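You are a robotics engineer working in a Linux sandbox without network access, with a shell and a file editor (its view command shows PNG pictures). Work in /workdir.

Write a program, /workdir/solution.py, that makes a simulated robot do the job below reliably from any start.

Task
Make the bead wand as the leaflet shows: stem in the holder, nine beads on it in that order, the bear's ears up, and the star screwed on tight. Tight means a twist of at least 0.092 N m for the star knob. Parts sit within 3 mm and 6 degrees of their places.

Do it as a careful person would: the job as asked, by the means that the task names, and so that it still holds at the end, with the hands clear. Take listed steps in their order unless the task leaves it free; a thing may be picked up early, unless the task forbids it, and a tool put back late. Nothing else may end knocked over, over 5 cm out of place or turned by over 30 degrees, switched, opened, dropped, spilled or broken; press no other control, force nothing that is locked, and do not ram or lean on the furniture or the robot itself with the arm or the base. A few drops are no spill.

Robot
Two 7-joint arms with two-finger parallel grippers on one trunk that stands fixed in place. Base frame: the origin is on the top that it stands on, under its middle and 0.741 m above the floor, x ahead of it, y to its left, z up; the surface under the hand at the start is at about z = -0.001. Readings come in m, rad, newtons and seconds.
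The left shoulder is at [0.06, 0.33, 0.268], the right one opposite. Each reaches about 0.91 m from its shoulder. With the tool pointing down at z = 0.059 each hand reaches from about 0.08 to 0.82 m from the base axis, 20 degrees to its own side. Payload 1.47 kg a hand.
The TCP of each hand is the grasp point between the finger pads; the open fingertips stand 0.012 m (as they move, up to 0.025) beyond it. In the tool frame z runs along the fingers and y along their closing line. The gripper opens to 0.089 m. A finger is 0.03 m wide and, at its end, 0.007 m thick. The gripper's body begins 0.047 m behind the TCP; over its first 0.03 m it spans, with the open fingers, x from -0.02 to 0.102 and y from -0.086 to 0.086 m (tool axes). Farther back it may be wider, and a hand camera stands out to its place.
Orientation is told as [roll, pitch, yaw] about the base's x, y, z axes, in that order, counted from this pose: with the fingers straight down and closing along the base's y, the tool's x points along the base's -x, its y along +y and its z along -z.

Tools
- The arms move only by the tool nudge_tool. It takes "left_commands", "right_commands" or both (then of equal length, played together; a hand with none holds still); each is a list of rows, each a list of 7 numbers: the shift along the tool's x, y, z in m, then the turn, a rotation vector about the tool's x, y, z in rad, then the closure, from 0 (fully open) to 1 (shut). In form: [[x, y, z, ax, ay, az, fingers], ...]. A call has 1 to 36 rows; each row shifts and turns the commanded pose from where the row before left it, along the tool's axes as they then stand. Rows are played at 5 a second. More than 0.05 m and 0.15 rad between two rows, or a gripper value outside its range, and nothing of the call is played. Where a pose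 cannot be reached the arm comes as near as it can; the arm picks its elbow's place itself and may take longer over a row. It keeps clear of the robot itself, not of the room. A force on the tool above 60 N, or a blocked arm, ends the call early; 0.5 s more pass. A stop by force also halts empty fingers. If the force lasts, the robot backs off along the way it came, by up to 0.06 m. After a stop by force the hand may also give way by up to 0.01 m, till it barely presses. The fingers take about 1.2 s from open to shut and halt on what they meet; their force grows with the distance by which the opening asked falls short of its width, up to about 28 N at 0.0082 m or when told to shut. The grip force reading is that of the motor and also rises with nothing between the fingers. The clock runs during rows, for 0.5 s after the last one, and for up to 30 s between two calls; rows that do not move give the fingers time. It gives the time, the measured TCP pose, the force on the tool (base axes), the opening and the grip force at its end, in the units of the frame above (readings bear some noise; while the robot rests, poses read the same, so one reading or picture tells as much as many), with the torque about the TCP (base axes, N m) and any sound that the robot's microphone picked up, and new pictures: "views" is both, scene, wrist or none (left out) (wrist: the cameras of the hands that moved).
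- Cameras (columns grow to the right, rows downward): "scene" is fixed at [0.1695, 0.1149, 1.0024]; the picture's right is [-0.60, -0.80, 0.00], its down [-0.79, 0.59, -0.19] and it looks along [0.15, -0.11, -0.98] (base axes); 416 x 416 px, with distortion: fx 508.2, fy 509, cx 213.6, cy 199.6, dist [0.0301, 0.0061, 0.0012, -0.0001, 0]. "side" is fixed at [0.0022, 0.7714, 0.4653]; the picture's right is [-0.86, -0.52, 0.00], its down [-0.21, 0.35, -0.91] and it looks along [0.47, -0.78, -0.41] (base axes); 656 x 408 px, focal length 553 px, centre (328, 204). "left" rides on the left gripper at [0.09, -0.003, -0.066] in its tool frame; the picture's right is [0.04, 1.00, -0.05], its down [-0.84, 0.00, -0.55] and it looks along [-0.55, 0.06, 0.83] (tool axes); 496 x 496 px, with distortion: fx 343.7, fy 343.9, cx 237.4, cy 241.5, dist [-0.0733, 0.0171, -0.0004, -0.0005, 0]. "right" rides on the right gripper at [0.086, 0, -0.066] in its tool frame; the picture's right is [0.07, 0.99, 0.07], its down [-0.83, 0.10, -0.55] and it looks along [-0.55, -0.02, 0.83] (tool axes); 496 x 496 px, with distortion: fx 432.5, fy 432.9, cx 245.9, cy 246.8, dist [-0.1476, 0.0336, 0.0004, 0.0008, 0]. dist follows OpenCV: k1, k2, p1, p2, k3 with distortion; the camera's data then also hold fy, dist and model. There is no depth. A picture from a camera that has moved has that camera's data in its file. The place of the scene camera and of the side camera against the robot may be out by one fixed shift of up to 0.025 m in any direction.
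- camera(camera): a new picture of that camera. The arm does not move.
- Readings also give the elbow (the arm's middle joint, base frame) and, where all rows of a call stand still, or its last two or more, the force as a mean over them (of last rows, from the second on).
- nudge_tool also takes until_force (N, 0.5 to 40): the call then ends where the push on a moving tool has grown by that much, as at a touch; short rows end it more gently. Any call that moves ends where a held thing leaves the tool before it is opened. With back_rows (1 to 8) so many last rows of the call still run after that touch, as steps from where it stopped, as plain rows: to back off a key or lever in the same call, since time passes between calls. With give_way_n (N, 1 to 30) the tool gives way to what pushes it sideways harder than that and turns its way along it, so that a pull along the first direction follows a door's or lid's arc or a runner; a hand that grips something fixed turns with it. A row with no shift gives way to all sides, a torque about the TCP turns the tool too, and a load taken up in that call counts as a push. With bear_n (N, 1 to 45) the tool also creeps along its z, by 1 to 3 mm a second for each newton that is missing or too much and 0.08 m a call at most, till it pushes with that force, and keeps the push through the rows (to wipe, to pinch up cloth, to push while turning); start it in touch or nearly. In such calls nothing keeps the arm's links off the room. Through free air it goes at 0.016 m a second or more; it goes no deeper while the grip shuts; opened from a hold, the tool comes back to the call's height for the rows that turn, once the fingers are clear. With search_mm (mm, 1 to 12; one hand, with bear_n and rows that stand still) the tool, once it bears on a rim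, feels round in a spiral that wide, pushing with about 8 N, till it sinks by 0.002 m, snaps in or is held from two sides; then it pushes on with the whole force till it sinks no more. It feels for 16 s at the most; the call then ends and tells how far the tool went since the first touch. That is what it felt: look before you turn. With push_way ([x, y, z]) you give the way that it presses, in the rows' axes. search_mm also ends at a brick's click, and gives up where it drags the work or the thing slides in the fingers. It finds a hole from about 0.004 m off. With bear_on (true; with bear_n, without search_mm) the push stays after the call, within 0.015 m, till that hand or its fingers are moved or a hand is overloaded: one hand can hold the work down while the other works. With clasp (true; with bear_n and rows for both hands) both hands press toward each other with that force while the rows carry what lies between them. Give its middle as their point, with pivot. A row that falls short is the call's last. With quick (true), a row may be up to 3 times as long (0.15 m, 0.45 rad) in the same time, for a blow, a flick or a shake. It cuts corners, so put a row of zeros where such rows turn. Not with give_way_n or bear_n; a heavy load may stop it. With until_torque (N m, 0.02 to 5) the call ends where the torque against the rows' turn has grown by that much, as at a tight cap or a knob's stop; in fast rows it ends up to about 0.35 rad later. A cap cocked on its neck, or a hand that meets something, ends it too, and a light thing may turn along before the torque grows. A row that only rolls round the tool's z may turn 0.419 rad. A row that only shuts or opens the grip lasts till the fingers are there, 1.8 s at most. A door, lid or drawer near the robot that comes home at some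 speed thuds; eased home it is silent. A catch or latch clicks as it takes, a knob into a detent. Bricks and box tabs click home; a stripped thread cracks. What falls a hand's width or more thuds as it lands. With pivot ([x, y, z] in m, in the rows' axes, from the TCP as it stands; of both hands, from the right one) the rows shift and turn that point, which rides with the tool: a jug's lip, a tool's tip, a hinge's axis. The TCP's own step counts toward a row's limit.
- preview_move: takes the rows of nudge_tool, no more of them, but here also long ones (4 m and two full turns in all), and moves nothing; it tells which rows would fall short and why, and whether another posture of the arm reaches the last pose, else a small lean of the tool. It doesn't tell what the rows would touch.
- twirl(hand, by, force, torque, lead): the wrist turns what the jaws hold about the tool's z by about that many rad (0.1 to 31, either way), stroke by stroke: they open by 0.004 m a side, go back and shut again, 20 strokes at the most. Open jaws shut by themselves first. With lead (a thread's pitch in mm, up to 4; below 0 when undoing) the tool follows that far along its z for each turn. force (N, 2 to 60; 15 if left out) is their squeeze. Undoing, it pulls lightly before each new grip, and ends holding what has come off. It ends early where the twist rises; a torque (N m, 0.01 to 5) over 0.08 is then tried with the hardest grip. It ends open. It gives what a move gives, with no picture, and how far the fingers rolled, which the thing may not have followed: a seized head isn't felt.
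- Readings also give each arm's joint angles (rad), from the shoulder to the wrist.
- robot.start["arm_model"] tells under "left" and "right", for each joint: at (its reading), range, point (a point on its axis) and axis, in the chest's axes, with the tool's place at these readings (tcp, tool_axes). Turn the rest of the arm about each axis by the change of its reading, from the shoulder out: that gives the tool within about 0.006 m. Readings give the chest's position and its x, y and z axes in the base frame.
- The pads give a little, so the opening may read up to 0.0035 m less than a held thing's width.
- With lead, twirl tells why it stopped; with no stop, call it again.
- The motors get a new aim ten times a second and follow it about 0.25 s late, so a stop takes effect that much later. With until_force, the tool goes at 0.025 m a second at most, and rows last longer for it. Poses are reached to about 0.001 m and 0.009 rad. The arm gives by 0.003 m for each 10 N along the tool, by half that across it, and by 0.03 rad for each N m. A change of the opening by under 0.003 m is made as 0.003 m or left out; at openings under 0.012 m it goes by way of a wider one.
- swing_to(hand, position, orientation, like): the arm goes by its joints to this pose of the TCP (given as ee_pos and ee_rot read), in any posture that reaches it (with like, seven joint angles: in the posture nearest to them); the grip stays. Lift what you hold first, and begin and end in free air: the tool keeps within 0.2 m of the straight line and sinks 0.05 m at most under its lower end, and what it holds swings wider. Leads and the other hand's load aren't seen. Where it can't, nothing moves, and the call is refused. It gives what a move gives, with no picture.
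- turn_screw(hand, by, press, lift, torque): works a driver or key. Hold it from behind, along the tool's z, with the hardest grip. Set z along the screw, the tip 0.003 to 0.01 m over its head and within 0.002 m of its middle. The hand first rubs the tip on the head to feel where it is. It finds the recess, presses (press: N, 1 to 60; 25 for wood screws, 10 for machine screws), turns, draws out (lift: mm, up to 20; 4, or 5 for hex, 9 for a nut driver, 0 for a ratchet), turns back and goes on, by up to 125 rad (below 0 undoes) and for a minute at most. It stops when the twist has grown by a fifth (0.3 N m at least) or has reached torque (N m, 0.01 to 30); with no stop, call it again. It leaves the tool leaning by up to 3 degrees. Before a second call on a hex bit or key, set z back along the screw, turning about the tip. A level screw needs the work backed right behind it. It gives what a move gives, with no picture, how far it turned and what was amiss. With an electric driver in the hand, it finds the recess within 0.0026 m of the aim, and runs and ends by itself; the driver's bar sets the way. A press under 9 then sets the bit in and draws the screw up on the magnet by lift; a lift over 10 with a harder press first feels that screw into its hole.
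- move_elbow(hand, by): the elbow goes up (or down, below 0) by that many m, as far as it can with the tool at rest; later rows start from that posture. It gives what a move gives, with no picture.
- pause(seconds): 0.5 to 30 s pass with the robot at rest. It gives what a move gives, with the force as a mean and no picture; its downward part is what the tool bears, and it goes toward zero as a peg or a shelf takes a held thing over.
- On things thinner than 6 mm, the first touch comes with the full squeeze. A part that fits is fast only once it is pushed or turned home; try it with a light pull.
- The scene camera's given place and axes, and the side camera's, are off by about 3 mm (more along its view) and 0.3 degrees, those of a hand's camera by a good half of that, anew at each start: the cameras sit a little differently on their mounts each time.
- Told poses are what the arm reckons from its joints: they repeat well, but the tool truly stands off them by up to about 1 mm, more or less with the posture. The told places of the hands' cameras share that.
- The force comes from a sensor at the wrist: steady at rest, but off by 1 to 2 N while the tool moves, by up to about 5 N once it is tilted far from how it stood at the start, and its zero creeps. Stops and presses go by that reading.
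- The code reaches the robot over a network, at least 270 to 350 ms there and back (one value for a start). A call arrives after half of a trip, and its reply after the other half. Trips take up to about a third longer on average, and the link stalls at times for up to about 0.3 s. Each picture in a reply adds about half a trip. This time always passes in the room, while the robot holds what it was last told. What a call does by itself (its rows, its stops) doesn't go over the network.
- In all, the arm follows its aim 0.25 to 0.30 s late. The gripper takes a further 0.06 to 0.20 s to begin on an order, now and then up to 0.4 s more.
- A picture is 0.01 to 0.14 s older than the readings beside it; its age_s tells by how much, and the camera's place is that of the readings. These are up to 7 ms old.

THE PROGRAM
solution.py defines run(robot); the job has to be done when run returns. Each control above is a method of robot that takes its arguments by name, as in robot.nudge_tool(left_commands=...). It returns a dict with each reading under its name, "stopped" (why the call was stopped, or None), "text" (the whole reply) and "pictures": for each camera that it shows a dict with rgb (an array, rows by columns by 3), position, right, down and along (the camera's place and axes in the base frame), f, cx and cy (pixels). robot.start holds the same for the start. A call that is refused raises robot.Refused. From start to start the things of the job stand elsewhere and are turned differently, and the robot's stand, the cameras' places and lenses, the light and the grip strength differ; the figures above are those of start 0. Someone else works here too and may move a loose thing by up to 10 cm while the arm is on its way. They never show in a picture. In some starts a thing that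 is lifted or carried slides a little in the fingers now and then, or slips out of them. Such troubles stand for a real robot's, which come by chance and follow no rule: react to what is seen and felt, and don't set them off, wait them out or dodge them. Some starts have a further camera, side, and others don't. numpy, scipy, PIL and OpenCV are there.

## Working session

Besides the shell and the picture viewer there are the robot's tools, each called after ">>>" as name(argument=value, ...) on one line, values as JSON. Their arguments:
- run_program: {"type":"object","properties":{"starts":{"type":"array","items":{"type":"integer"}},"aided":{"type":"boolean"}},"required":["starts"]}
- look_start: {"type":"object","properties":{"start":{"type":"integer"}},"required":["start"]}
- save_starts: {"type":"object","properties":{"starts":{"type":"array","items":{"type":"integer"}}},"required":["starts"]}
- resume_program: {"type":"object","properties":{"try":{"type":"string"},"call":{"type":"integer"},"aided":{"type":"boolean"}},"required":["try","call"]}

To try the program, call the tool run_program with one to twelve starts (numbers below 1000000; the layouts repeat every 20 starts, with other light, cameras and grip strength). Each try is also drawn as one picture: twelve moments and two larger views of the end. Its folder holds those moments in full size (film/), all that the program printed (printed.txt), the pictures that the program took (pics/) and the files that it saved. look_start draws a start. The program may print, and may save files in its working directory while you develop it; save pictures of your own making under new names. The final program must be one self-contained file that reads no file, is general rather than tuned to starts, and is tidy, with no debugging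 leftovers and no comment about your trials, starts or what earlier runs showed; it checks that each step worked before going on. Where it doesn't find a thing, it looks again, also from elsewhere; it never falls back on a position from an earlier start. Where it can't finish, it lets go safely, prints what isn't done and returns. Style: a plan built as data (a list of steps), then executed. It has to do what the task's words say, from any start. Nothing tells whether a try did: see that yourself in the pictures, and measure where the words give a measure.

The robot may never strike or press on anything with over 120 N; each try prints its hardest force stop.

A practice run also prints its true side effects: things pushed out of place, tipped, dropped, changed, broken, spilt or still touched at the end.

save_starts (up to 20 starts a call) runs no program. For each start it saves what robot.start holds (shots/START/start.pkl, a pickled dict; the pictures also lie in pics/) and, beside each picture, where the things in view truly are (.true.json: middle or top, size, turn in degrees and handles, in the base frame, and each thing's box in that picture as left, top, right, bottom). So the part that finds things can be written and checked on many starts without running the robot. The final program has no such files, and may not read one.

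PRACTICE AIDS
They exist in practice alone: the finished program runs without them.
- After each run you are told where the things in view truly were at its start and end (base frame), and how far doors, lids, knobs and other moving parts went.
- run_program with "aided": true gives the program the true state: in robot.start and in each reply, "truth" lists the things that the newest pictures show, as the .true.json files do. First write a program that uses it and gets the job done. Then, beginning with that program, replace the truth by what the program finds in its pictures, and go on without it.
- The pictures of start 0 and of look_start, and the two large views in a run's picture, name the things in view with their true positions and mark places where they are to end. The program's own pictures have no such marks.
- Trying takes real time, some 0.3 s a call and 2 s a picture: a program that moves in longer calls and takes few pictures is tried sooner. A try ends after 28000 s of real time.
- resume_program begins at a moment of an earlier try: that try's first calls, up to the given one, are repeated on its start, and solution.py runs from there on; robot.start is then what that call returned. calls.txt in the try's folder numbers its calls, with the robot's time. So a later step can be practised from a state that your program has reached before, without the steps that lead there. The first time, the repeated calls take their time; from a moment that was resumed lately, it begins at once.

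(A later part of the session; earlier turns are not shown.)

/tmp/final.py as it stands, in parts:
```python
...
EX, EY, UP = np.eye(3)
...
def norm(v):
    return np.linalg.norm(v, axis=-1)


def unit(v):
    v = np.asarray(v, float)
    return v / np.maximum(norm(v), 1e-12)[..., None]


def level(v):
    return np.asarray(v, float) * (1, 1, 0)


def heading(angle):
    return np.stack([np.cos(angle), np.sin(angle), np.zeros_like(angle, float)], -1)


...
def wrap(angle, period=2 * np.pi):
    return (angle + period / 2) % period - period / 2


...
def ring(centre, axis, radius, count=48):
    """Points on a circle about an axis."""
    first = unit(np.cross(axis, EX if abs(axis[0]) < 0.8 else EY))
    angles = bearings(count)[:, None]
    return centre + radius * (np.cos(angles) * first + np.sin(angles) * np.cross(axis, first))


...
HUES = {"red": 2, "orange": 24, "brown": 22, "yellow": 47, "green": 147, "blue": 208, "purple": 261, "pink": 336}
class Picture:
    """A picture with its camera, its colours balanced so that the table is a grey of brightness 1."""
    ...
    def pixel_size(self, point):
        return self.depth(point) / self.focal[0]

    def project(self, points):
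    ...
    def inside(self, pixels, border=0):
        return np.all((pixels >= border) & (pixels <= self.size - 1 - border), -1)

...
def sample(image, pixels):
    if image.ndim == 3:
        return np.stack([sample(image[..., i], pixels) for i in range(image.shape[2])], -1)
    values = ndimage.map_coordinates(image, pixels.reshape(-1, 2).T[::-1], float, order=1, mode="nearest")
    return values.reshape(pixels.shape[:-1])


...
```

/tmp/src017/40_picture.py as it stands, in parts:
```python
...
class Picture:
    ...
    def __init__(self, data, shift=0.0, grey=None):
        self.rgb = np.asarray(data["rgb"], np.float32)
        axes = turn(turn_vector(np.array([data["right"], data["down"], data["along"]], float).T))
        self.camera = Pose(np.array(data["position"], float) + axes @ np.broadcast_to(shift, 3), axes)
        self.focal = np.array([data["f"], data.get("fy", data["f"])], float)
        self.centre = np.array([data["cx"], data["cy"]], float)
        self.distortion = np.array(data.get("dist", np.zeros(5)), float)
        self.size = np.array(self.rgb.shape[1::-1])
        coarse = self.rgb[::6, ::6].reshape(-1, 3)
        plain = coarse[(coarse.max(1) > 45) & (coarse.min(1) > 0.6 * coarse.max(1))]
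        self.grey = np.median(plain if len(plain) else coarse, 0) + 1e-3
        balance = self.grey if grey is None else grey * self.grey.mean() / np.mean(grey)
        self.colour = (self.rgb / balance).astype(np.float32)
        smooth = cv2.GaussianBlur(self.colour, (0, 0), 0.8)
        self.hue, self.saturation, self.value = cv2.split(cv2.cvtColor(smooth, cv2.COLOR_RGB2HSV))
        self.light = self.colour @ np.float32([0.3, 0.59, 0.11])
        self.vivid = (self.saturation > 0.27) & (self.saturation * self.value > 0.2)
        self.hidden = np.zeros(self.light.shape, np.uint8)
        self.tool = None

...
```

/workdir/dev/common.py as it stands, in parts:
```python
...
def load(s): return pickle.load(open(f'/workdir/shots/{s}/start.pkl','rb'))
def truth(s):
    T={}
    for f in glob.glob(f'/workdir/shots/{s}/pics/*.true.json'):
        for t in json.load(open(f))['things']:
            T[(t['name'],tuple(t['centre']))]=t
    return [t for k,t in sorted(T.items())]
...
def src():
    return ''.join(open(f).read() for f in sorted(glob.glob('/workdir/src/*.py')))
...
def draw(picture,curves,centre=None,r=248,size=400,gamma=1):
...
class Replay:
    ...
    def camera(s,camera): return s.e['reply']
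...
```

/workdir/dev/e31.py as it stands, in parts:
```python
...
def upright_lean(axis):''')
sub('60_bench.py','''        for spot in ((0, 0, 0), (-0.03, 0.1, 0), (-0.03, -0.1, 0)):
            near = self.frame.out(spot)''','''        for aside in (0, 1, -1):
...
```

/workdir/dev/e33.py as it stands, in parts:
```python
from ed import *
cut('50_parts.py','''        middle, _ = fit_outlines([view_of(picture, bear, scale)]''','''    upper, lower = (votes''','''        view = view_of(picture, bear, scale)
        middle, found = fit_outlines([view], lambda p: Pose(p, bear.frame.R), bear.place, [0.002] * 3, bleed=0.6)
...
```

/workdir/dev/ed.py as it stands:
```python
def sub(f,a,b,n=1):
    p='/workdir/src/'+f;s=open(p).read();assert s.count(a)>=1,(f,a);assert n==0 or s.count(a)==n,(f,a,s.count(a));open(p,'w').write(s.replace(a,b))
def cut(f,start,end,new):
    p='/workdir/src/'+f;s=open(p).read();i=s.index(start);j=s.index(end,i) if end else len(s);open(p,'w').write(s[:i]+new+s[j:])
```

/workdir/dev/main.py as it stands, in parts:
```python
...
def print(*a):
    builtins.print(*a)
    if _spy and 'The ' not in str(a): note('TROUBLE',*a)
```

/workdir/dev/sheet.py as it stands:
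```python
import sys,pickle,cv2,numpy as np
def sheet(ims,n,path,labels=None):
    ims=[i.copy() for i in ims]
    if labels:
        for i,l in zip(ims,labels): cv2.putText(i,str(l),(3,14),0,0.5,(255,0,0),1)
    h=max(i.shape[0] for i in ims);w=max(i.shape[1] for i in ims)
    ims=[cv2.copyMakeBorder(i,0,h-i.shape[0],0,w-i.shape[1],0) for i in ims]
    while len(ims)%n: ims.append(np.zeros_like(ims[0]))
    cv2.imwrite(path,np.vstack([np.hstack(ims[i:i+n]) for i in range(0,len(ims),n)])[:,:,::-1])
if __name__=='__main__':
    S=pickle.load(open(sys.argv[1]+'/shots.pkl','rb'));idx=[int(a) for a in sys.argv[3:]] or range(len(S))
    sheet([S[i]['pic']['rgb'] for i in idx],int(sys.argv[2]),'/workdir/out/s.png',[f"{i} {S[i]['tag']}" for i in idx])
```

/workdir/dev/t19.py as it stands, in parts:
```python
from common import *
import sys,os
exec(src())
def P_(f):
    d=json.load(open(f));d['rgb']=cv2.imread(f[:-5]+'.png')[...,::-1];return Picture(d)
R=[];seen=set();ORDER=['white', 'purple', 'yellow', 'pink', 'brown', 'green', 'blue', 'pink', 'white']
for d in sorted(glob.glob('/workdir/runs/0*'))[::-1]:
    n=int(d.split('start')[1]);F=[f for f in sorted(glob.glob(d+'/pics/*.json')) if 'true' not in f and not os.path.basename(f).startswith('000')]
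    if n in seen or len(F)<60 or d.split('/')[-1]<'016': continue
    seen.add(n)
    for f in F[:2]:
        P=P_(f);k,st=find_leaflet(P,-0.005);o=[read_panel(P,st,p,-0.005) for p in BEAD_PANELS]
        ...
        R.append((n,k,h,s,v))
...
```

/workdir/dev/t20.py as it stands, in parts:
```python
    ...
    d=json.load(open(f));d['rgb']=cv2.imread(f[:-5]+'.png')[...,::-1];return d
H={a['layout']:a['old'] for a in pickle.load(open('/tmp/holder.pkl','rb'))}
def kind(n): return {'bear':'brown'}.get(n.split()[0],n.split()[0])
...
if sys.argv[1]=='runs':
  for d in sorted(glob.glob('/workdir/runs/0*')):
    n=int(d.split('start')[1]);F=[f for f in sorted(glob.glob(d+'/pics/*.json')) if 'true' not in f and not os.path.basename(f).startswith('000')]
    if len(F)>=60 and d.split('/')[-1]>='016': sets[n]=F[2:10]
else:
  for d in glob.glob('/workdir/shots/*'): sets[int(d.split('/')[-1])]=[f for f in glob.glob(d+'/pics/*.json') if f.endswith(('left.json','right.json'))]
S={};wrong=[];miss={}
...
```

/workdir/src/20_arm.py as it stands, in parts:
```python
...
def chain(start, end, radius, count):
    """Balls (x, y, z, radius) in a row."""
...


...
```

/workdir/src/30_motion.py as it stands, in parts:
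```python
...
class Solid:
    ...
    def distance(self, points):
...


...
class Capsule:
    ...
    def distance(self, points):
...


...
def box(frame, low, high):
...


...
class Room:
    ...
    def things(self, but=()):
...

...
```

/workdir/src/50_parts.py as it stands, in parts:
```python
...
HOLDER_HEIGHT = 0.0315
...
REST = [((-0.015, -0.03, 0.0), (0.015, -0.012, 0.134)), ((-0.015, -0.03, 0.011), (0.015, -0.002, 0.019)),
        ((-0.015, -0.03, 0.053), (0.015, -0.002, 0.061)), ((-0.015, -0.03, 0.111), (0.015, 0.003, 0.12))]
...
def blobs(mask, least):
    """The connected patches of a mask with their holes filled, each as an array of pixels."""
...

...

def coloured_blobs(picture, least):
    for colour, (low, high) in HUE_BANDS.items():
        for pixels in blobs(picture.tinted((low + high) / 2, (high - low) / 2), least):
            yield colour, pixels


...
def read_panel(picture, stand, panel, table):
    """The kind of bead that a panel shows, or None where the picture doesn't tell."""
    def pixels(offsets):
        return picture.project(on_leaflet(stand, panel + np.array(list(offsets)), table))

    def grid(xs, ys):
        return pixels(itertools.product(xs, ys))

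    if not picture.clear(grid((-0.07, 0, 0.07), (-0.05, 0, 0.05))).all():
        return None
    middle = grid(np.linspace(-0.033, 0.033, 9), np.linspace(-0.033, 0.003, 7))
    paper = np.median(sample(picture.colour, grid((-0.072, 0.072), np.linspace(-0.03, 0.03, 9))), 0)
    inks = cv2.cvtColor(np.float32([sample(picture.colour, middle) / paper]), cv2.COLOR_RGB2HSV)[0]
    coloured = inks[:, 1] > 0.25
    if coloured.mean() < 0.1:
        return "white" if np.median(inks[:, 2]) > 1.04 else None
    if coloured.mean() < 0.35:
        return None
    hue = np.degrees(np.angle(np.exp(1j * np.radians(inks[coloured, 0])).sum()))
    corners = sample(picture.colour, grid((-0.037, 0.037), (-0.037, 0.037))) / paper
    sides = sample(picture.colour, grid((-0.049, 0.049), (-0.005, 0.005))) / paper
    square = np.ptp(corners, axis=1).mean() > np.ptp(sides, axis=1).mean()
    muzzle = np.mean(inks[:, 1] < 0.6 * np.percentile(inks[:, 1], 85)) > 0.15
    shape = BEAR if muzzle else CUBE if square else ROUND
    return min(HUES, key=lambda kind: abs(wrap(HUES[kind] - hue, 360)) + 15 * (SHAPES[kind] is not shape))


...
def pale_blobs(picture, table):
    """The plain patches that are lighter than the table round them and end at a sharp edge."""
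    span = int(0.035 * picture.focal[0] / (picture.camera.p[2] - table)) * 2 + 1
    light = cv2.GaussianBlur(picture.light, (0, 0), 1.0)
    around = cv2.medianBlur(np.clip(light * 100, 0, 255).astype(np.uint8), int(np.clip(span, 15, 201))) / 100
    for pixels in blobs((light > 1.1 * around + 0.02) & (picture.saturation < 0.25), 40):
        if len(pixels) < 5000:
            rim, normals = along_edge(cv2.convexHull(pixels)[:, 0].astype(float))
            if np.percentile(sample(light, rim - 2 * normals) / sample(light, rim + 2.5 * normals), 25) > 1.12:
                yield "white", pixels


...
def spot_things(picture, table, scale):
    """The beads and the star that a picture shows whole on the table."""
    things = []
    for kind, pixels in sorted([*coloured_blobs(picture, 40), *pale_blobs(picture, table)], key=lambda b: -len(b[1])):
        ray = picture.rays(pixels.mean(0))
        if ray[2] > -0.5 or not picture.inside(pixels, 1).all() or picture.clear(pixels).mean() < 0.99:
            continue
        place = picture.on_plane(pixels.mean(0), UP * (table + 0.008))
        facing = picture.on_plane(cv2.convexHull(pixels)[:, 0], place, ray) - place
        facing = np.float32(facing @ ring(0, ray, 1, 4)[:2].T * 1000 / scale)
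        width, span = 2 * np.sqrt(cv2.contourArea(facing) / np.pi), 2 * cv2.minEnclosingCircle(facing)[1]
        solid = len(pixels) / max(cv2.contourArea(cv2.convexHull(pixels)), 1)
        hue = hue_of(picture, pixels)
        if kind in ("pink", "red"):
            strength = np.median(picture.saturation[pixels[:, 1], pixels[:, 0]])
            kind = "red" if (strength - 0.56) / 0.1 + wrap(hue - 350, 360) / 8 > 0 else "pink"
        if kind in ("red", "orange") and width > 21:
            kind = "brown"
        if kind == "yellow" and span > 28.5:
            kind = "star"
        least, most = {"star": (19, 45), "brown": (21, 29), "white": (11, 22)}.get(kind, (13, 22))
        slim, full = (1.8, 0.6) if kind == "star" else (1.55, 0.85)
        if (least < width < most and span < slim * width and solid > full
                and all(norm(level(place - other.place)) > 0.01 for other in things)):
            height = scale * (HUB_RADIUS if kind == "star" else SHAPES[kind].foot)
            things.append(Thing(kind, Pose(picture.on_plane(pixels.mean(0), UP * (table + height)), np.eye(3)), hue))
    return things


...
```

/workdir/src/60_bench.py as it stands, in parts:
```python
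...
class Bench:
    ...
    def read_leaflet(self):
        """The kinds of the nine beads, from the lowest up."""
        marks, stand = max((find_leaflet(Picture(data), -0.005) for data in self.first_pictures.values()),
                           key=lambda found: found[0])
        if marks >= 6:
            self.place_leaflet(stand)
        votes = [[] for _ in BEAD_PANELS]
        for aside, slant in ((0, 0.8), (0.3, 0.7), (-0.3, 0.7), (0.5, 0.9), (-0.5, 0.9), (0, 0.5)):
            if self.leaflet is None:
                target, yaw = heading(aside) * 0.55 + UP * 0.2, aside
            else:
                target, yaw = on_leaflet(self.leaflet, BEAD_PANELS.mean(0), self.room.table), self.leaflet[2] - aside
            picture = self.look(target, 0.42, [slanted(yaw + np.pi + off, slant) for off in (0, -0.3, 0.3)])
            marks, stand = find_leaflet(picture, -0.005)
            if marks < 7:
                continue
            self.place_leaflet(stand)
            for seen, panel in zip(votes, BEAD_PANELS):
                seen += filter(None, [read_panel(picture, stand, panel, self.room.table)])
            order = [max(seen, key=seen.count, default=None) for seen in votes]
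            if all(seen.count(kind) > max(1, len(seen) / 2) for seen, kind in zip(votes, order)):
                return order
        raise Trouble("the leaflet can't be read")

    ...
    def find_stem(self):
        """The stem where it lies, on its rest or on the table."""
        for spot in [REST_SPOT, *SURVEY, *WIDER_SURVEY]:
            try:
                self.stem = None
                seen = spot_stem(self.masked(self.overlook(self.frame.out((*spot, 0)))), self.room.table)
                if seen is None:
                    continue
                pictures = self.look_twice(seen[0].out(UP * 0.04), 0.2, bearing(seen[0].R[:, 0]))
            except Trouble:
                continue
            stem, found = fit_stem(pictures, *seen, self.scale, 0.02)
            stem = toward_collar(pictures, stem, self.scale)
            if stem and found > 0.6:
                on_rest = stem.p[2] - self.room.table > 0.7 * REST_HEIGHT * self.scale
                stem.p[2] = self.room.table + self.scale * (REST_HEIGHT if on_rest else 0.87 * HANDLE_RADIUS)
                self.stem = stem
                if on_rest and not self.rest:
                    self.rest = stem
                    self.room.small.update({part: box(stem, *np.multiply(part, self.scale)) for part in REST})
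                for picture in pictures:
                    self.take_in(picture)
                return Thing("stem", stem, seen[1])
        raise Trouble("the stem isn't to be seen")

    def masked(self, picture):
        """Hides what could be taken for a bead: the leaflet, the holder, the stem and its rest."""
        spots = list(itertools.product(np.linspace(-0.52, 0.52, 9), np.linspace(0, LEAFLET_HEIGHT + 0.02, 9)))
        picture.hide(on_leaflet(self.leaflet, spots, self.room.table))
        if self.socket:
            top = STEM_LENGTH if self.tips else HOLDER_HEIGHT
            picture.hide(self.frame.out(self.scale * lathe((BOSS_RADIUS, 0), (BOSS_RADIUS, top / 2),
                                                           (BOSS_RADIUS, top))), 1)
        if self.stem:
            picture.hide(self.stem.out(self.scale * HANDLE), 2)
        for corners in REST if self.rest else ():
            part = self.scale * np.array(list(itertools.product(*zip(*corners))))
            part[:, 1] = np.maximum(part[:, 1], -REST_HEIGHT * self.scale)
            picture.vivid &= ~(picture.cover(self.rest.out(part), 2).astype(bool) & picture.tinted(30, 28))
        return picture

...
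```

View /workdir/out/s.png

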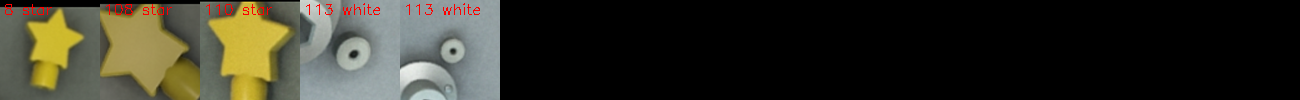

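>>> save_starts(starts=[1020,1021,1022,1023,1024,1025,1026,1027,1028,1029,1030,1031,1032,1033,1034,1035,1036,1037,1038,1039])

```text
shots/1020: start.pkl, pics/000_scene.true.json, pics/000_right.true.json, pics/000_left.true.json, pics/000_side.true.json
shots/1021: start.pkl, pics/000_scene.true.json, pics/000_right.true.json, pics/000_left.true.json, pics/000_side.true.json
shots/1022: start.pkl, pics/000_scene.true.json, pics/000_right.true.json, pics/000_left.true.json, pics/000_side.true.json
shots/1023: start.pkl, pics/000_scene.true.json, pics/000_right.true.json, pics/000_left.true.json, pics/000_side.true.json
shots/1024: start.pkl, pics/000_scene.true.json, pics/000_right.true.json, pics/000_left.true.json, pics/000_side.true.json
shots/1025: start.pkl, pics/000_scene.true.json, pics/000_right.true.json, pics/000_left.true.json, pics/000_side.true.json
shots/1026: start.pkl, pics/000_scene.true.json, pics/000_right.true.json, pics/000_left.true.json, pics/000_side.true.json
shots/1027: start.pkl, pics/000_scene.true.json, pics/000_right.true.json, pics/000_left.true.json, pics/000_side.true.json
shots/1028: start.pkl, pics/000_scene.true.json, pics/000_right.true.json, pics/000_left.true.json, pics/000_side.true.json
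shots/1029: start.pkl, pics/000_scene.true.json, pics/000_right.true.json, pics/000_left.true.json, pics/000_side.true.json
shots/1030: start.pkl, pics/000_scene.true.json, pics/000_right.true.json, pics/000_left.true.json, pics/000_side.true.json
shots/1031: start.pkl, pics/000_scene.true.json, pics/000_right.true.json, pics/000_left.true.json, pics/000_side.true.json
shots/1032: start.pkl, pics/000_scene.true.json, pics/000_right.true.json, pics/000_left.true.json, pics/000_side.true.json
shots/1033: start.pkl, pics/000_scene.true.json, pics/000_right.true.json, pics/000_left.true.json, pics/000_side.true.json
shots/1034: start.pkl, pics/000_scene.true.json, pics/000_right.true.json, pics/000_left.true.json, pics/000_side.true.json
shots/1035: start.pkl, pics/000_scene.true.json, pics/000_right.true.json, pics/000_left.true.json, pics/000_side.true.json
shots/1036: start.pkl, pics/000_scene.true.json, pics/000_right.true.json, pics/000_left.true.json, pics/000_side.true.json
shots/1037: start.pkl, pics/000_scene.true.json, pics/000_right.true.json, pics/000_left.true.json, pics/000_side.true.json
shots/1038: start.pkl, pics/000_scene.true.json, pics/000_right.true.json, pics/000_left.true.json, pics/000_side.true.json
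shots/1039: start.pkl, pics/000_scene.true.json, pics/000_right.true.json, pics/000_left.true.json, pics/000_side.true.json
```

>>> save_starts(starts=[1040,1041,1042,1043,1044,1045,1046,1047,1048,1049,1050,1051,1052,1053,1054,1055,1056,1057,1058,1059])

```text
shots/1040: start.pkl, pics/000_scene.true.json, pics/000_right.true.json, pics/000_left.true.json, pics/000_side.true.json
shots/1041: start.pkl, pics/000_scene.true.json, pics/000_right.true.json, pics/000_left.true.json, pics/000_side.true.json
shots/1042: start.pkl, pics/000_scene.true.json, pics/000_right.true.json, pics/000_left.true.json, pics/000_side.true.json
shots/1043: start.pkl, pics/000_scene.true.json, pics/000_right.true.json, pics/000_left.true.json, pics/000_side.true.json
shots/1044: start.pkl, pics/000_scene.true.json, pics/000_right.true.json, pics/000_left.true.json, pics/000_side.true.json
shots/1045: start.pkl, pics/000_scene.true.json, pics/000_right.true.json, pics/000_left.true.json, pics/000_side.true.json
shots/1046: start.pkl, pics/000_scene.true.json, pics/000_right.true.json, pics/000_left.true.json, pics/000_side.true.json
shots/1047: start.pkl, pics/000_scene.true.json, pics/000_right.true.json, pics/000_left.true.json, pics/000_side.true.json
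shots/1048: start.pkl, pics/000_scene.true.json, pics/000_right.true.json, pics/000_left.true.json, pics/000_side.true.json
shots/1049: start.pkl, pics/000_scene.true.json, pics/000_right.true.json, pics/000_left.true.json, pics/000_side.true.json
shots/1050: start.pkl, pics/000_scene.true.json, pics/000_right.true.json, pics/000_left.true.json, pics/000_side.true.json
shots/1051: start.pkl, pics/000_scene.true.json, pics/000_right.true.json, pics/000_left.true.json, pics/000_side.true.json
shots/1052: start.pkl, pics/000_scene.true.json, pics/000_right.true.json, pics/000_left.true.json, pics/000_side.true.json
shots/1053: start.pkl, pics/000_scene.true.json, pics/000_right.true.json, pics/000_left.true.json, pics/000_side.true.json
shots/1054: start.pkl, pics/000_scene.true.json, pics/000_right.true.json, pics/000_left.true.json, pics/000_side.true.json
shots/1055: start.pkl, pics/000_scene.true.json, pics/000_right.true.json, pics/000_left.true.json, pics/000_side.true.json
shots/1056: start.pkl, pics/000_scene.true.json, pics/000_right.true.json, pics/000_left.true.json, pics/000_side.true.json
shots/1057: start.pkl, pics/000_scene.true.json, pics/000_right.true.json, pics/000_left.true.json, pics/000_side.true.json
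shots/1058: start.pkl, pics/000_scene.true.json, pics/000_right.true.json, pics/000_left.true.json, pics/000_side.true.json
shots/1059: start.pkl, pics/000_scene.true.json, pics/000_right.true.json, pics/000_left.true.json, pics/000_side.true.json
```

>>> save_starts(starts=[1060,1061,1062,1063,1064,1065,1066,1067,1068,1069,1070,1071,1072,1073,1074,1075,1076,1077,1078,1079])

```text
shots/1060: start.pkl, pics/000_scene.true.json, pics/000_right.true.json, pics/000_left.true.json, pics/000_side.true.json
shots/1061: start.pkl, pics/000_scene.true.json, pics/000_right.true.json, pics/000_left.true.json, pics/000_side.true.json
shots/1062: start.pkl, pics/000_scene.true.json, pics/000_right.true.json, pics/000_left.true.json, pics/000_side.true.json
shots/1063: start.pkl, pics/000_scene.true.json, pics/000_right.true.json, pics/000_left.true.json, pics/000_side.true.json
shots/1064: start.pkl, pics/000_scene.true.json, pics/000_right.true.json, pics/000_left.true.json, pics/000_side.true.json
shots/1065: start.pkl, pics/000_scene.true.json, pics/000_right.true.json, pics/000_left.true.json, pics/000_side.true.json
shots/1066: start.pkl, pics/000_scene.true.json, pics/000_right.true.json, pics/000_left.true.json, pics/000_side.true.json
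shots/1067: start.pkl, pics/000_scene.true.json, pics/000_right.true.json, pics/000_left.true.json, pics/000_side.true.json
shots/1068: start.pkl, pics/000_scene.true.json, pics/000_right.true.json, pics/000_left.true.json, pics/000_side.true.json
shots/1069: start.pkl, pics/000_scene.true.json, pics/000_right.true.json, pics/000_left.true.json, pics/000_side.true.json
shots/1070: start.pkl, pics/000_scene.true.json, pics/000_right.true.json, pics/000_left.true.json, pics/000_side.true.json
shots/1071: start.pkl, pics/000_scene.true.json, pics/000_right.true.json, pics/000_left.true.json, pics/000_side.true.json
shots/1072: start.pkl, pics/000_scene.true.json, pics/000_right.true.json, pics/000_left.true.json, pics/000_side.true.json
shots/1073: start.pkl, pics/000_scene.true.json, pics/000_right.true.json, pics/000_left.true.json, pics/000_side.true.json
shots/1074: start.pkl, pics/000_scene.true.json, pics/000_right.true.json, pics/000_left.true.json, pics/000_side.true.json
shots/1075: start.pkl, pics/000_scene.true.json, pics/000_right.true.json, pics/000_left.true.json, pics/000_side.true.json
shots/1076: start.pkl, pics/000_scene.true.json, pics/000_right.true.json, pics/000_left.true.json, pics/000_side.true.json
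shots/1077: start.pkl, pics/000_scene.true.json, pics/000_right.true.json, pics/000_left.true.json, pics/000_side.true.json
shots/1078: start.pkl, pics/000_scene.true.json, pics/000_right.true.json, pics/000_left.true.json, pics/000_side.true.json
shots/1079: start.pkl, pics/000_scene.true.json, pics/000_right.true.json, pics/000_left.true.json, pics/000_side.true.json
```

>>> save_starts(starts=[1080,1081,1082,1083,1084,1085,1086,1087,1088,1089,1090,1091,1092,1093,1094,1095,1096,1097,1098,1099])

```text
shots/1080: start.pkl, pics/000_scene.true.json, pics/000_right.true.json, pics/000_left.true.json, pics/000_side.true.json
shots/1081: start.pkl, pics/000_scene.true.json, pics/000_right.true.json, pics/000_left.true.json, pics/000_side.true.json
shots/1082: start.pkl, pics/000_scene.true.json, pics/000_right.true.json, pics/000_left.true.json, pics/000_side.true.json
shots/1083: start.pkl, pics/000_scene.true.json, pics/000_right.true.json, pics/000_left.true.json, pics/000_side.true.json
shots/1084: start.pkl, pics/000_scene.true.json, pics/000_right.true.json, pics/000_left.true.json, pics/000_side.true.json
shots/1085: start.pkl, pics/000_scene.true.json, pics/000_right.true.json, pics/000_left.true.json, pics/000_side.true.json
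shots/1086: start.pkl, pics/000_scene.true.json, pics/000_right.true.json, pics/000_left.true.json, pics/000_side.true.json
shots/1087: start.pkl, pics/000_scene.true.json, pics/000_right.true.json, pics/000_left.true.json, pics/000_side.true.json
shots/1088: start.pkl, pics/000_scene.true.json, pics/000_right.true.json, pics/000_left.true.json, pics/000_side.true.json
shots/1089: start.pkl, pics/000_scene.true.json, pics/000_right.true.json, pics/000_left.true.json, pics/000_side.true.json
shots/1090: start.pkl, pics/000_scene.true.json, pics/000_right.true.json, pics/000_left.true.json, pics/000_side.true.json
shots/1091: start.pkl, pics/000_scene.true.json, pics/000_right.true.json, pics/000_left.true.json, pics/000_side.true.json
shots/1092: start.pkl, pics/000_scene.true.json, pics/000_right.true.json, pics/000_left.true.json, pics/000_side.true.json
shots/1093: start.pkl, pics/000_scene.true.json, pics/000_right.true.json, pics/000_left.true.json, pics/000_side.true.json
shots/1094: start.pkl, pics/000_scene.true.json, pics/000_right.true.json, pics/000_left.true.json, pics/000_side.true.json
shots/1095: start.pkl, pics/000_scene.true.json, pics/000_right.true.json, pics/000_left.true.json, pics/000_side.true.json
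shots/1096: start.pkl, pics/000_scene.true.json, pics/000_right.true.json, pics/000_left.true.json, pics/000_side.true.json
shots/1097: start.pkl, pics/000_scene.true.json, pics/000_right.true.json, pics/000_left.true.json, pics/000_side.true.json
shots/1098: start.pkl, pics/000_scene.true.json, pics/000_right.true.json, pics/000_left.true.json, pics/000_side.true.json
shots/1099: start.pkl, pics/000_scene.true.json, pics/000_right.true.json, pics/000_left.true.json, pics/000_side.true.json
```

```bash
cd /workdir/dev && cat > vs.py <<'E'
# shared: pictures with known truth
from common import *
import os
def D_(f):
    d=json.load(open(f));d['rgb']=cv2.imread(f[:-5]+'.png')[...,::-1];return d
H={a['layout']:a['old'] for a in pickle.load(open('/tmp/holder.pkl','rb'))}
def kind(n): return {'bear':'brown'}.get(n.split()[0],n.split()[0])
TT={}
for l in range(20):
    T=[]
    for t in truth(l)+truth(l+20)+truth(l+1000)+truth(l+1020):
        if ('bead' in t['name'] or 'star' in t['name']) and all(np.linalg.norm(np.subtract(t['centre'],u[1]))>0.005 for u in T): T.append((kind(t['name']),np.array(t['centre'])))
    TT[l]=T
sets={}
for d in sorted(glob.glob('/workdir/runs/0*')):
    n=int(d.split('start')[1]);F=[f for f in sorted(glob.glob(d+'/pics/*.json')) if 'true' not in f and not os.path.basename(f).startswith('000')]
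    if len(F)>=60 and d.split('/')[-1]>='016': sets[n]=F[2:10]
for d in glob.glob('/workdir/shots/*'): sets.setdefault(int(d.split('/')[-1]),[]).extend(f for f in glob.glob(d+'/pics/*.json') if f.endswith(('left.json','right.json')))
E
cat > t21.py <<'E'
from vs import *
exec(src().replace("np.eye(3)), hue))\n    return things","np.eye(3)), hue));things[-1].d=(width,span/width,solid)\n    return things"))
S={};wrong=[];miss=[];W=[];false={}
for n,F in sorted(sets.items()):
    v=H[n%20];s=v[4];table=v[2]-HOLDER_HEIGHT*s
    for f in F:
        P=Picture(D_(f));seen=spot_things(P,table,s)
        for x in seen:
            if all(norm(x.place-c)>0.012 for k,c in TT[n%20]) and (x.place-v[:3])@heading(v[3])<0.13: false[x.kind]=false.get(x.kind,0)+1
        for k,c in TT[n%20]:
            t=unit(P.camera.p-c)
            if not P.inside(P.project(c),0.03/P.pixel_size(c)) or t[2]<0.7 or P.project(c)[1]>270: continue
            m=[x for x in seen if norm(x.place-c)<0.012]
            px=P.project(ring(c,t,0.0055*s,24));sat=np.median(sample(P.saturation,px))
            if m and m[0].kind!=k: wrong.append((n,k,m[0].kind,round(m[0].hue)))
            if m: S.setdefault(k,[]).append((HUES.get(k,47)+wrap(m[0].hue-HUES.get(k,47),360),sat,*m[0].d))
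            im=draw(P,[],P.project(c),0.025/P.pixel_size(c),100)
            if k=='white': W.append((np.median(sample(P.light,P.project(ring(c+UP*.005,UP,0.0058*s))))/np.median(sample(P.light,P.project(ring(c,t,0.018*s)))),n,len(m),im))
            if not m: miss.append((f'{n} {k}',im))
print(len(sets),'wrong',len(wrong),[w for w in wrong if w[1:3]!=('red','orange')],'false',false,'miss',len(miss))
for k,a in S.items(): a=np.array(a);print(k,len(a),np.percentile(a,[0,1,99,100],axis=0).T.round(2).tolist())
W.sort(key=lambda w:w[0]);print(np.percentile([w[0] for w in W],[0,1,5,25,50,100]))
M=[(f'{w[1]} {w[0]:.2f} {w[2]}',w[3]) for w in W[:13]]+miss[:39]
sheet([m[1] for m in M],13,'/workdir/out/s.png',[m[0] for m in M])
E
python t21.py
```

```text
195 wrong 14 [] false {'white': 51, 'yellow': 30, 'orange': 38, 'brown': 9, 'star': 14, 'blue': 3, 'red': 5, 'pink': 3} miss 2
green 228 [[130.31, 131.95, 156.61, 157.79], [0.38, 0.4, 0.74, 0.76], [16.47, 16.51, 18.34, 18.63], [1.01, 1.02, 1.06, 1.07], [1.03, 1.03, 1.09, 1.15]]
pink 410 [[321.45, 323.93, 350.67, 351.81], [0.29, 0.32, 0.5, 0.52], [15.36, 15.56, 18.07, 18.21], [1.01, 1.02, 1.12, 1.16], [0.92, 1.02, 1.1, 1.11]]
purple 245 [[248.41, 253.53, 272.21, 274.92], [0.31, 0.34, 0.57, 0.59], [15.5, 15.81, 18.13, 18.6], [1.02, 1.02, 1.08, 1.1], [1.03, 1.03, 1.09, 1.1]]
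red 166 [[-9.73, -8.83, 13.12, 13.69], [0.46, 0.53, 0.84, 0.87], [16.83, 17.11, 19.84, 20.01], [1.07, 1.09, 1.16, 1.18], [1.02, 1.03, 1.09, 1.1]]
white 407 [[0.0, 0.0, 0.0, 0.0], [0.01, 0.01, 0.14, 0.15], [13.25, 13.78, 17.56, 17.67], [1.02, 1.03, 1.16, 1.17], [1.03, 1.03, 1.11, 1.13]]
star 199 [[38.06, 39.24, 54.73, 56.65], [0.46, 0.51, 0.9, 0.91], [30.06, 30.41, 33.22, 33.29], [1.18, 1.22, 1.31, 1.31], [0.85, 0.86, 0.97, 1.0]]
brown 199 [[9.7, 10.55, 28.04, 28.83], [0.41, 0.44, 0.73, 0.76], [22.01, 22.29, 24.9, 25.6], [1.02, 1.03, 1.12, 1.13], [1.0, 1.0, 1.06, 1.07]]
yellow 197 [[38.57, 39.09, 52.89, 53.54], [0.54, 0.57, 0.85, 0.89], [17.53, 17.57, 19.95, 20.23], [1.08, 1.09, 1.17, 1.17], [1.01, 1.02, 1.08, 1.09]]
blue 245 [[195.66, 199.17, 217.73, 219.26], [0.43, 0.5, 0.78, 0.8], [16.31, 16.6, 19.68, 19.87], [1.09, 1.09, 1.18, 1.19], [1.01, 1.01, 1.09, 1.11]]
orange 126 [[16.63, 16.91, 32.19, 33.06], [0.48, 0.51, 0.94, 0.95], [17.56, 17.84, 19.45, 19.59], [1.02, 1.02, 1.07, 1.07], [0.9, 1.04, 1.09, 1.1]]
[0.8955 1.0799 1.2212 1.4134 1.5348 2.0926]
```

View /workdir/out/s.png

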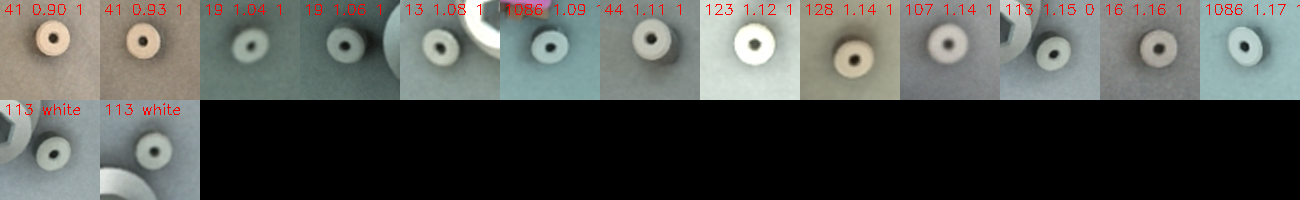

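```bash
cd /workdir/dev && grep -n -A2 "^HUE_BANDS" ../src/50_parts.py && cat > e35.py <<'E'
from ed import *
cut('50_parts.py','HUE_BANDS = {','def coloured_blobs(','''HUE_BANDS = {"pink": (292, 356), "red": (344, 378), "orange": (5, 37), "yellow": (32, 68),
             "green": (110, 180), "blue": (184, 232), "purple": (234, 290)}


def warm_colour(hue, saturation):
    """Tells apart the four colours whose bands overlap."""
    hue = wrap(hue, 360)
    if (saturation - 0.56) / 0.1 + (hue + 10) / 8 < 0:
        return "pink"
    return "red" if hue < 15 else "orange" if hue < 35.5 else "yellow"


''')
cut('50_parts.py','''        if kind in ("pink", "red"):''','''        if kind in ("red", "orange") and width''','''        if kind in ("pink", "red", "orange", "yellow"):
            kind = warm_colour(hue, np.median(picture.saturation[pixels[:, 1], pixels[:, 0]]))
''')
sub('50_parts.py','''    for pixels in blobs((light > 1.1 * around + 0.02) & (picture.saturation < 0.25), 40):
''','''    masks = [(light > lighter * around + 0.02) & (picture.saturation < 0.25) for lighter in (1.1, 1.03)]
    for pixels in itertools.chain(*(blobs(mask, 40) for mask in masks)):
''')
sub('40_picture.py','(self.saturation > 0.27)','(self.saturation > 0.25)')
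sub('50_parts.py','coloured = inks[:, 1] > 0.25','coloured = inks[:, 1] > 0.22')
sub('60_bench.py','if marks < 7:','if marks < 6:')
E
python e35.py && python t21.py | cut -c1-170 && python t19.py | head -8
```

```text
118:HUE_BANDS = {"pink": (292, 351), "red": (346, 374), "orange": (9, 35), "yellow": (35, 68),
119-             "green": (110, 180), "blue": (184, 232), "purple": (234, 290)}
120-
195 wrong 0 [] false {'orange': 53, 'white': 85, 'brown': 17, 'yellow': 18, 'star': 15, 'blue': 6, 'pink': 1} miss 2
green 228 [[130.28, 131.89, 156.63, 157.78], [0.38, 0.4, 0.74, 0.76], [16.49, 16.67, 18.6, 18.67], [1.01, 1.02, 1.05, 1.07], [1.02, 1.03, 1.09, 1.15]]
pink 410 [[321.51, 323.63, 349.98, 351.55], [0.29, 0.32, 0.5, 0.52], [15.85, 16.11, 18.37, 18.62], [1.01, 1.02, 1.06, 1.13], [1.03, 1.03, 1.1, 1.11]]
purple 245 [[248.41, 253.46, 272.26, 275.08], [0.31, 0.34, 0.57, 0.59], [15.71, 15.89, 18.23, 18.96], [1.02, 1.02, 1.08, 1.11], [1.02, 1.03, 1.09, 1.1]]
red 166 [[-9.75, -8.85, 13.11, 13.66], [0.46, 0.53, 0.84, 0.87], [16.97, 17.15, 19.89, 20.07], [1.08, 1.09, 1.16, 1.16], [1.02, 1.03, 1.09, 1.1]]
white 408 [[0.0, 0.0, 0.0, 0.0], [0.01, 0.01, 0.14, 0.15], [14.25, 14.62, 17.94, 18.1], [1.02, 1.03, 1.15, 1.16], [1.03, 1.03, 1.1, 1.13]]
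star 199 [[38.06, 39.2, 54.74, 56.61], [0.46, 0.51, 0.9, 0.91], [30.09, 30.46, 33.33, 33.38], [1.18, 1.21, 1.31, 1.31], [0.85, 0.86, 0.97, 0.99]]
brown 198 [[9.68, 10.52, 28.04, 28.84], [0.41, 0.43, 0.73, 0.76], [22.01, 22.29, 25.11, 27.23], [1.02, 1.03, 1.12, 1.37], [0.91, 1.0, 1.07, 1.07]]
yellow 197 [[38.5, 38.99, 52.92, 53.54], [0.54, 0.57, 0.85, 0.89], [17.55, 17.71, 20.17, 20.59], [1.08, 1.1, 1.16, 1.17], [1.01, 1.02, 1.08, 1.09]]
blue 245 [[195.66, 199.17, 217.75, 219.31], [0.43, 0.5, 0.78, 0.8], [16.37, 16.78, 19.75, 19.96], [1.09, 1.09, 1.18, 1.2], [1.01, 1.01, 1.09, 1.11]]
orange 126 [[16.6, 16.87, 32.18, 33.62], [0.48, 0.51, 0.94, 0.95], [17.67, 18.01, 19.69, 19.74], [1.02, 1.02, 1.06, 1.07], [1.04, 1.04, 1.09, 1.1]]
[0.8955 1.0799 1.2212 1.4134 1.5348 2.0926]
40 10 ['white', 'purple', 'yellow', 'pink', 'brown', 'green', 'blue', None, 'white'] [253.  48. 316.  15. 146. 205. 315.] [0.61 0.87 0.45 0.6  0.83 0.89 0.44] [1.16 1.21 1.18 0.77 0.92 1.19 1.25]
76 [  0   0   0   0   0   0   0   0   0  19 133]
[[ 54.23 249.77  44.77 308.68  11.24 137.9  199.57 308.24 187.24]
 [190.14 252.09  46.08 311.75  12.51 141.62 201.75 311.02 196.34]
 [209.48 256.13  51.4  322.31  20.63 150.71 208.14 322.44 209.87]
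 [224.69 261.39  57.63 332.86  27.92 160.76 214.49 333.91 223.38]
 [242.55 264.65  59.17 336.51  29.79 164.79 216.19 337.23 262.97]]
[[0.01 0.47 0.57 0.3  0.42 0.58 0.69 0.3  0.02]
```

```bash
cd /workdir/dev && cat > t22.py <<'E'
from vs import *
G={};exec(open('/workdir/dev/final_v2.py').read(),G)
exec(src())
M=[];B=[]
for n,F in sorted(sets.items()):
    v=H[n%20];s=v[4];table=v[2]-HOLDER_HEIGHT*s
    for f in F:
        D=D_(f);P=Picture(D);seen=spot_things(P,table,s);old=G['spot_things'](G['Picture'](D),table,s)
        for x in seen:
            if all(norm(x.place-c)>0.012 for k,c in TT[n%20]) and (x.place-v[:3])@heading(v[3])<0.13 and all(norm(x.place-o.place)>0.012 for o in old): M.append((f'{x.kind} {n}',draw(P,[],P.project(x.place),0.03/P.pixel_size(x.place),90)))
        for o in old:
            if any(norm(o.place-c)<0.012 for k,c in TT[n%20]) and all(norm(x.place-o.place)>0.0015 for x in seen): B.append((f'LOST {n}',draw(P,[],P.project(o.place),0.03/P.pixel_size(o.place),90)))
M.sort(key=lambda m:m[0]);M=(B+M)[:84];print(len(B),len(M))
sheet([m[1] for m in M],14,'/workdir/out/s.png',[m[0] for m in M])
E
python t22.py
```

```text
21 84
```

View /workdir/out/s.png

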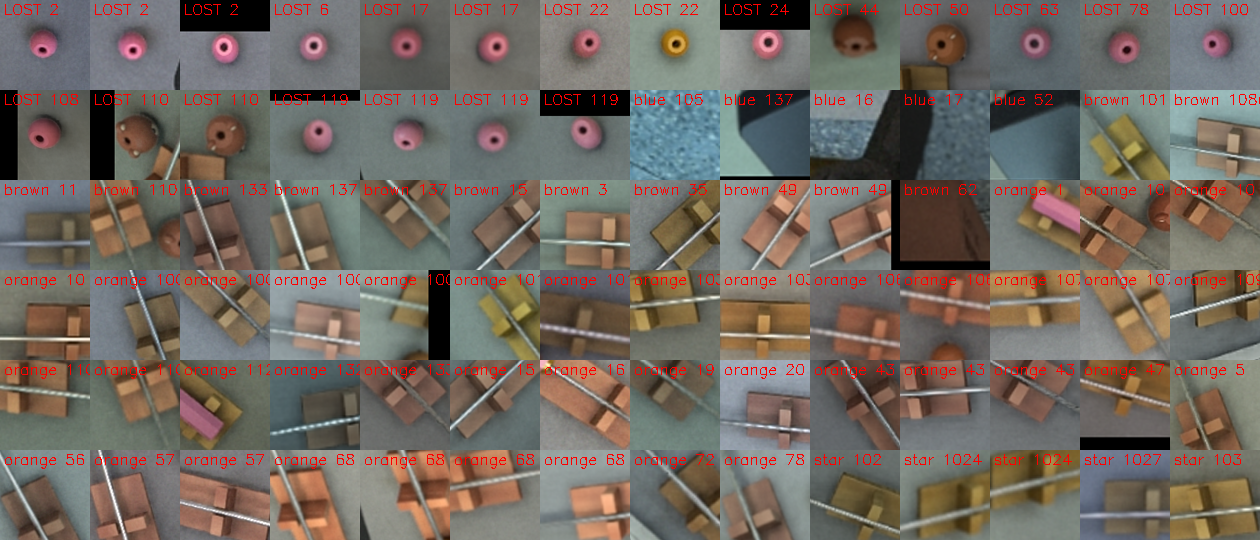

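```bash
cd /workdir/dev && cat > e36.py <<'E'
from ed import *
sub('60_bench.py','''                    self.rest = stem
                    self.room.small.update({part: box(stem, *np.multiply(part, self.scale)) for part in REST})
''','''                    self.place_rest(stem)
''')
sub('60_bench.py','''    def masked(self, picture):''','''    def place_rest(self, frame):
        """Notes the stem's rest, and forgets the pieces of it that were taken for beads."""
        self.rest = frame
        self.room.small.update({part: box(frame, *np.multiply(part, self.scale)) for part in REST})
        for thing in self.things:
            if self.room.small[REST[0]].distance(level(thing.place) + UP * self.room.table) < 0.005:
                del self.room.small[thing]

    def masked(self, picture):''')
E
grep -q "def place_rest" ../src/60_bench.py || python e36.py; sed -i 's/M=(B+M)\[:84\]/M=[m for m in M if m[0].startswith("white")][:42]/' t22.py && python t22.py
```

```text
21 34
```

View /workdir/out/s.png

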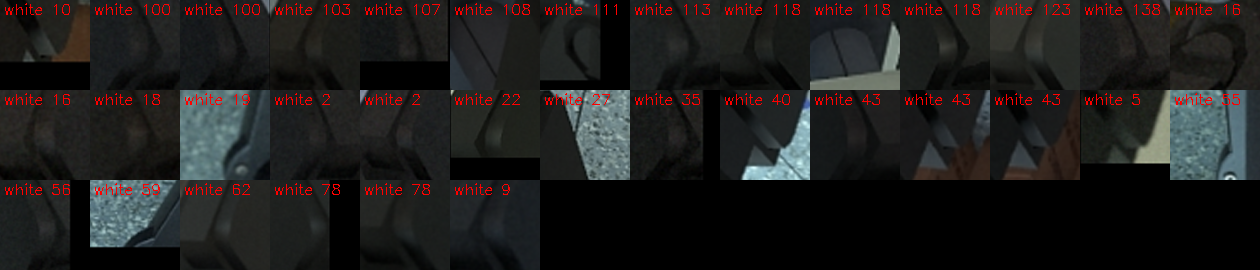

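```bash
cd /workdir && wc -l src/*.py && grep -n "def pale_blobs" -A45 src/*.py
```

```text
   127 src/10_base.py
   134 src/20_arm.py
   362 src/30_motion.py
   197 src/40_picture.py
   523 src/50_parts.py
   339 src/60_bench.py
   498 src/70_job.py
    77 src/80_plan.py
  2257 total
src/50_parts.py:229:def pale_blobs(picture, table):
src/50_parts.py-230-    """The plain patches that are lighter than the table round them and end at a sharp edge."""
src/50_parts.py-231-    span = int(0.035 * picture.focal[0] / (picture.camera.p[2] - table)) * 2 + 1
src/50_parts.py-232-    light = cv2.GaussianBlur(picture.light, (0, 0), 1.0)
src/50_parts.py-233-    around = cv2.medianBlur(np.clip(light * 100, 0, 255).astype(np.uint8), int(np.clip(span, 15, 201))) / 100
src/50_parts.py-234-    masks = [(light > lighter * around + 0.02) & (picture.saturation < 0.25) for lighter in (1.1, 1.03)]
src/50_parts.py-235-    for pixels in itertools.chain(*(blobs(mask, 40) for mask in masks)):
src/50_parts.py-236-        if len(pixels) < 5000:
src/50_parts.py-237-            rim, normals = along_edge(cv2.convexHull(pixels)[:, 0].astype(float))
src/50_parts.py-238-            if np.percentile(sample(light, rim - 2 * normals) / sample(light, rim + 2.5 * normals), 25) > 1.12:
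src/50_parts.py-239-                yield "white", pixels
src/50_parts.py-240-
src/50_parts.py-241-
src/50_parts.py-242-def along_edge(corners):
src/50_parts.py-243-    """Evenly spaced points on a convex polygon, and the outward normals there."""
src/50_parts.py-244-    side, share, normals = walk_round(corners)
src/50_parts.py-245-    return corners[side] * (1 - share) + np.roll(corners, -1, 0)[side] * share, normals
src/50_parts.py-246-
src/50_parts.py-247-
src/50_parts.py-248-def spot_things(picture, table, scale):
src/50_parts.py-249-    """The beads and the star that a picture shows whole on the table."""
src/50_parts.py-250-    things = []
src/50_parts.py-251-    for kind, pixels in sorted([*coloured_blobs(picture, 40), *pale_blobs(picture, table)], key=lambda b: -len(b[1])):
src/50_parts.py-252-        ray = picture.rays(pixels.mean(0))
src/50_parts.py-253-        if ray[2] > -0.5 or not picture.inside(pixels, 1).all() or picture.clear(pixels).mean() < 0.99:
src/50_parts.py-254-            continue
src/50_parts.py-255-        place = picture.on_plane(pixels.mean(0), UP * (table + 0.008))
src/50_parts.py-256-        facing = picture.on_plane(cv2.convexHull(pixels)[:, 0], place, ray) - place
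src/50_parts.py-257-        facing = np.float32(facing @ ring(0, ray, 1, 4)[:2].T * 1000 / scale)
src/50_parts.py-258-        width, span = 2 * np.sqrt(cv2.contourArea(facing) / np.pi), 2 * cv2.minEnclosingCircle(facing)[1]
src/50_parts.py-259-        solid = len(pixels) / max(cv2.contourArea(cv2.convexHull(pixels)), 1)
src/50_parts.py-260-        hue = hue_of(picture, pixels)
src/50_parts.py-261-        if kind in ("pink", "red", "orange", "yellow"):
src/50_parts.py-262-            kind = warm_colour(hue, np.median(picture.saturation[pixels[:, 1], pixels[:, 0]]))
src/50_parts.py-263-        if kind in ("red", "orange") and width > 21:
src/50_parts.py-264-            kind = "brown"
src/50_parts.py-265-        if kind == "yellow" and span > 28.5:
src/50_parts.py-266-            kind = "star"
src/50_parts.py-267-        least, most = {"star": (19, 45), "brown": (21, 29), "white": (11, 22)}.get(kind, (13, 22))
src/50_parts.py-268-        slim, full = (1.8, 0.6) if kind == "star" else (1.55, 0.85)
src/50_parts.py-269-        if (least < width < most and span < slim * width and solid > full
src/50_parts.py-270-                and all(norm(level(place - other.place)) > 0.01 for other in things)):
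src/50_parts.py-271-            height = scale * (HUB_RADIUS if kind == "star" else SHAPES[kind].foot)
src/50_parts.py-272-            things.append(Thing(kind, Pose(picture.on_plane(pixels.mean(0), UP * (table + height)), np.eye(3)), hue))
src/50_parts.py-273-    return things
src/50_parts.py-274-
```

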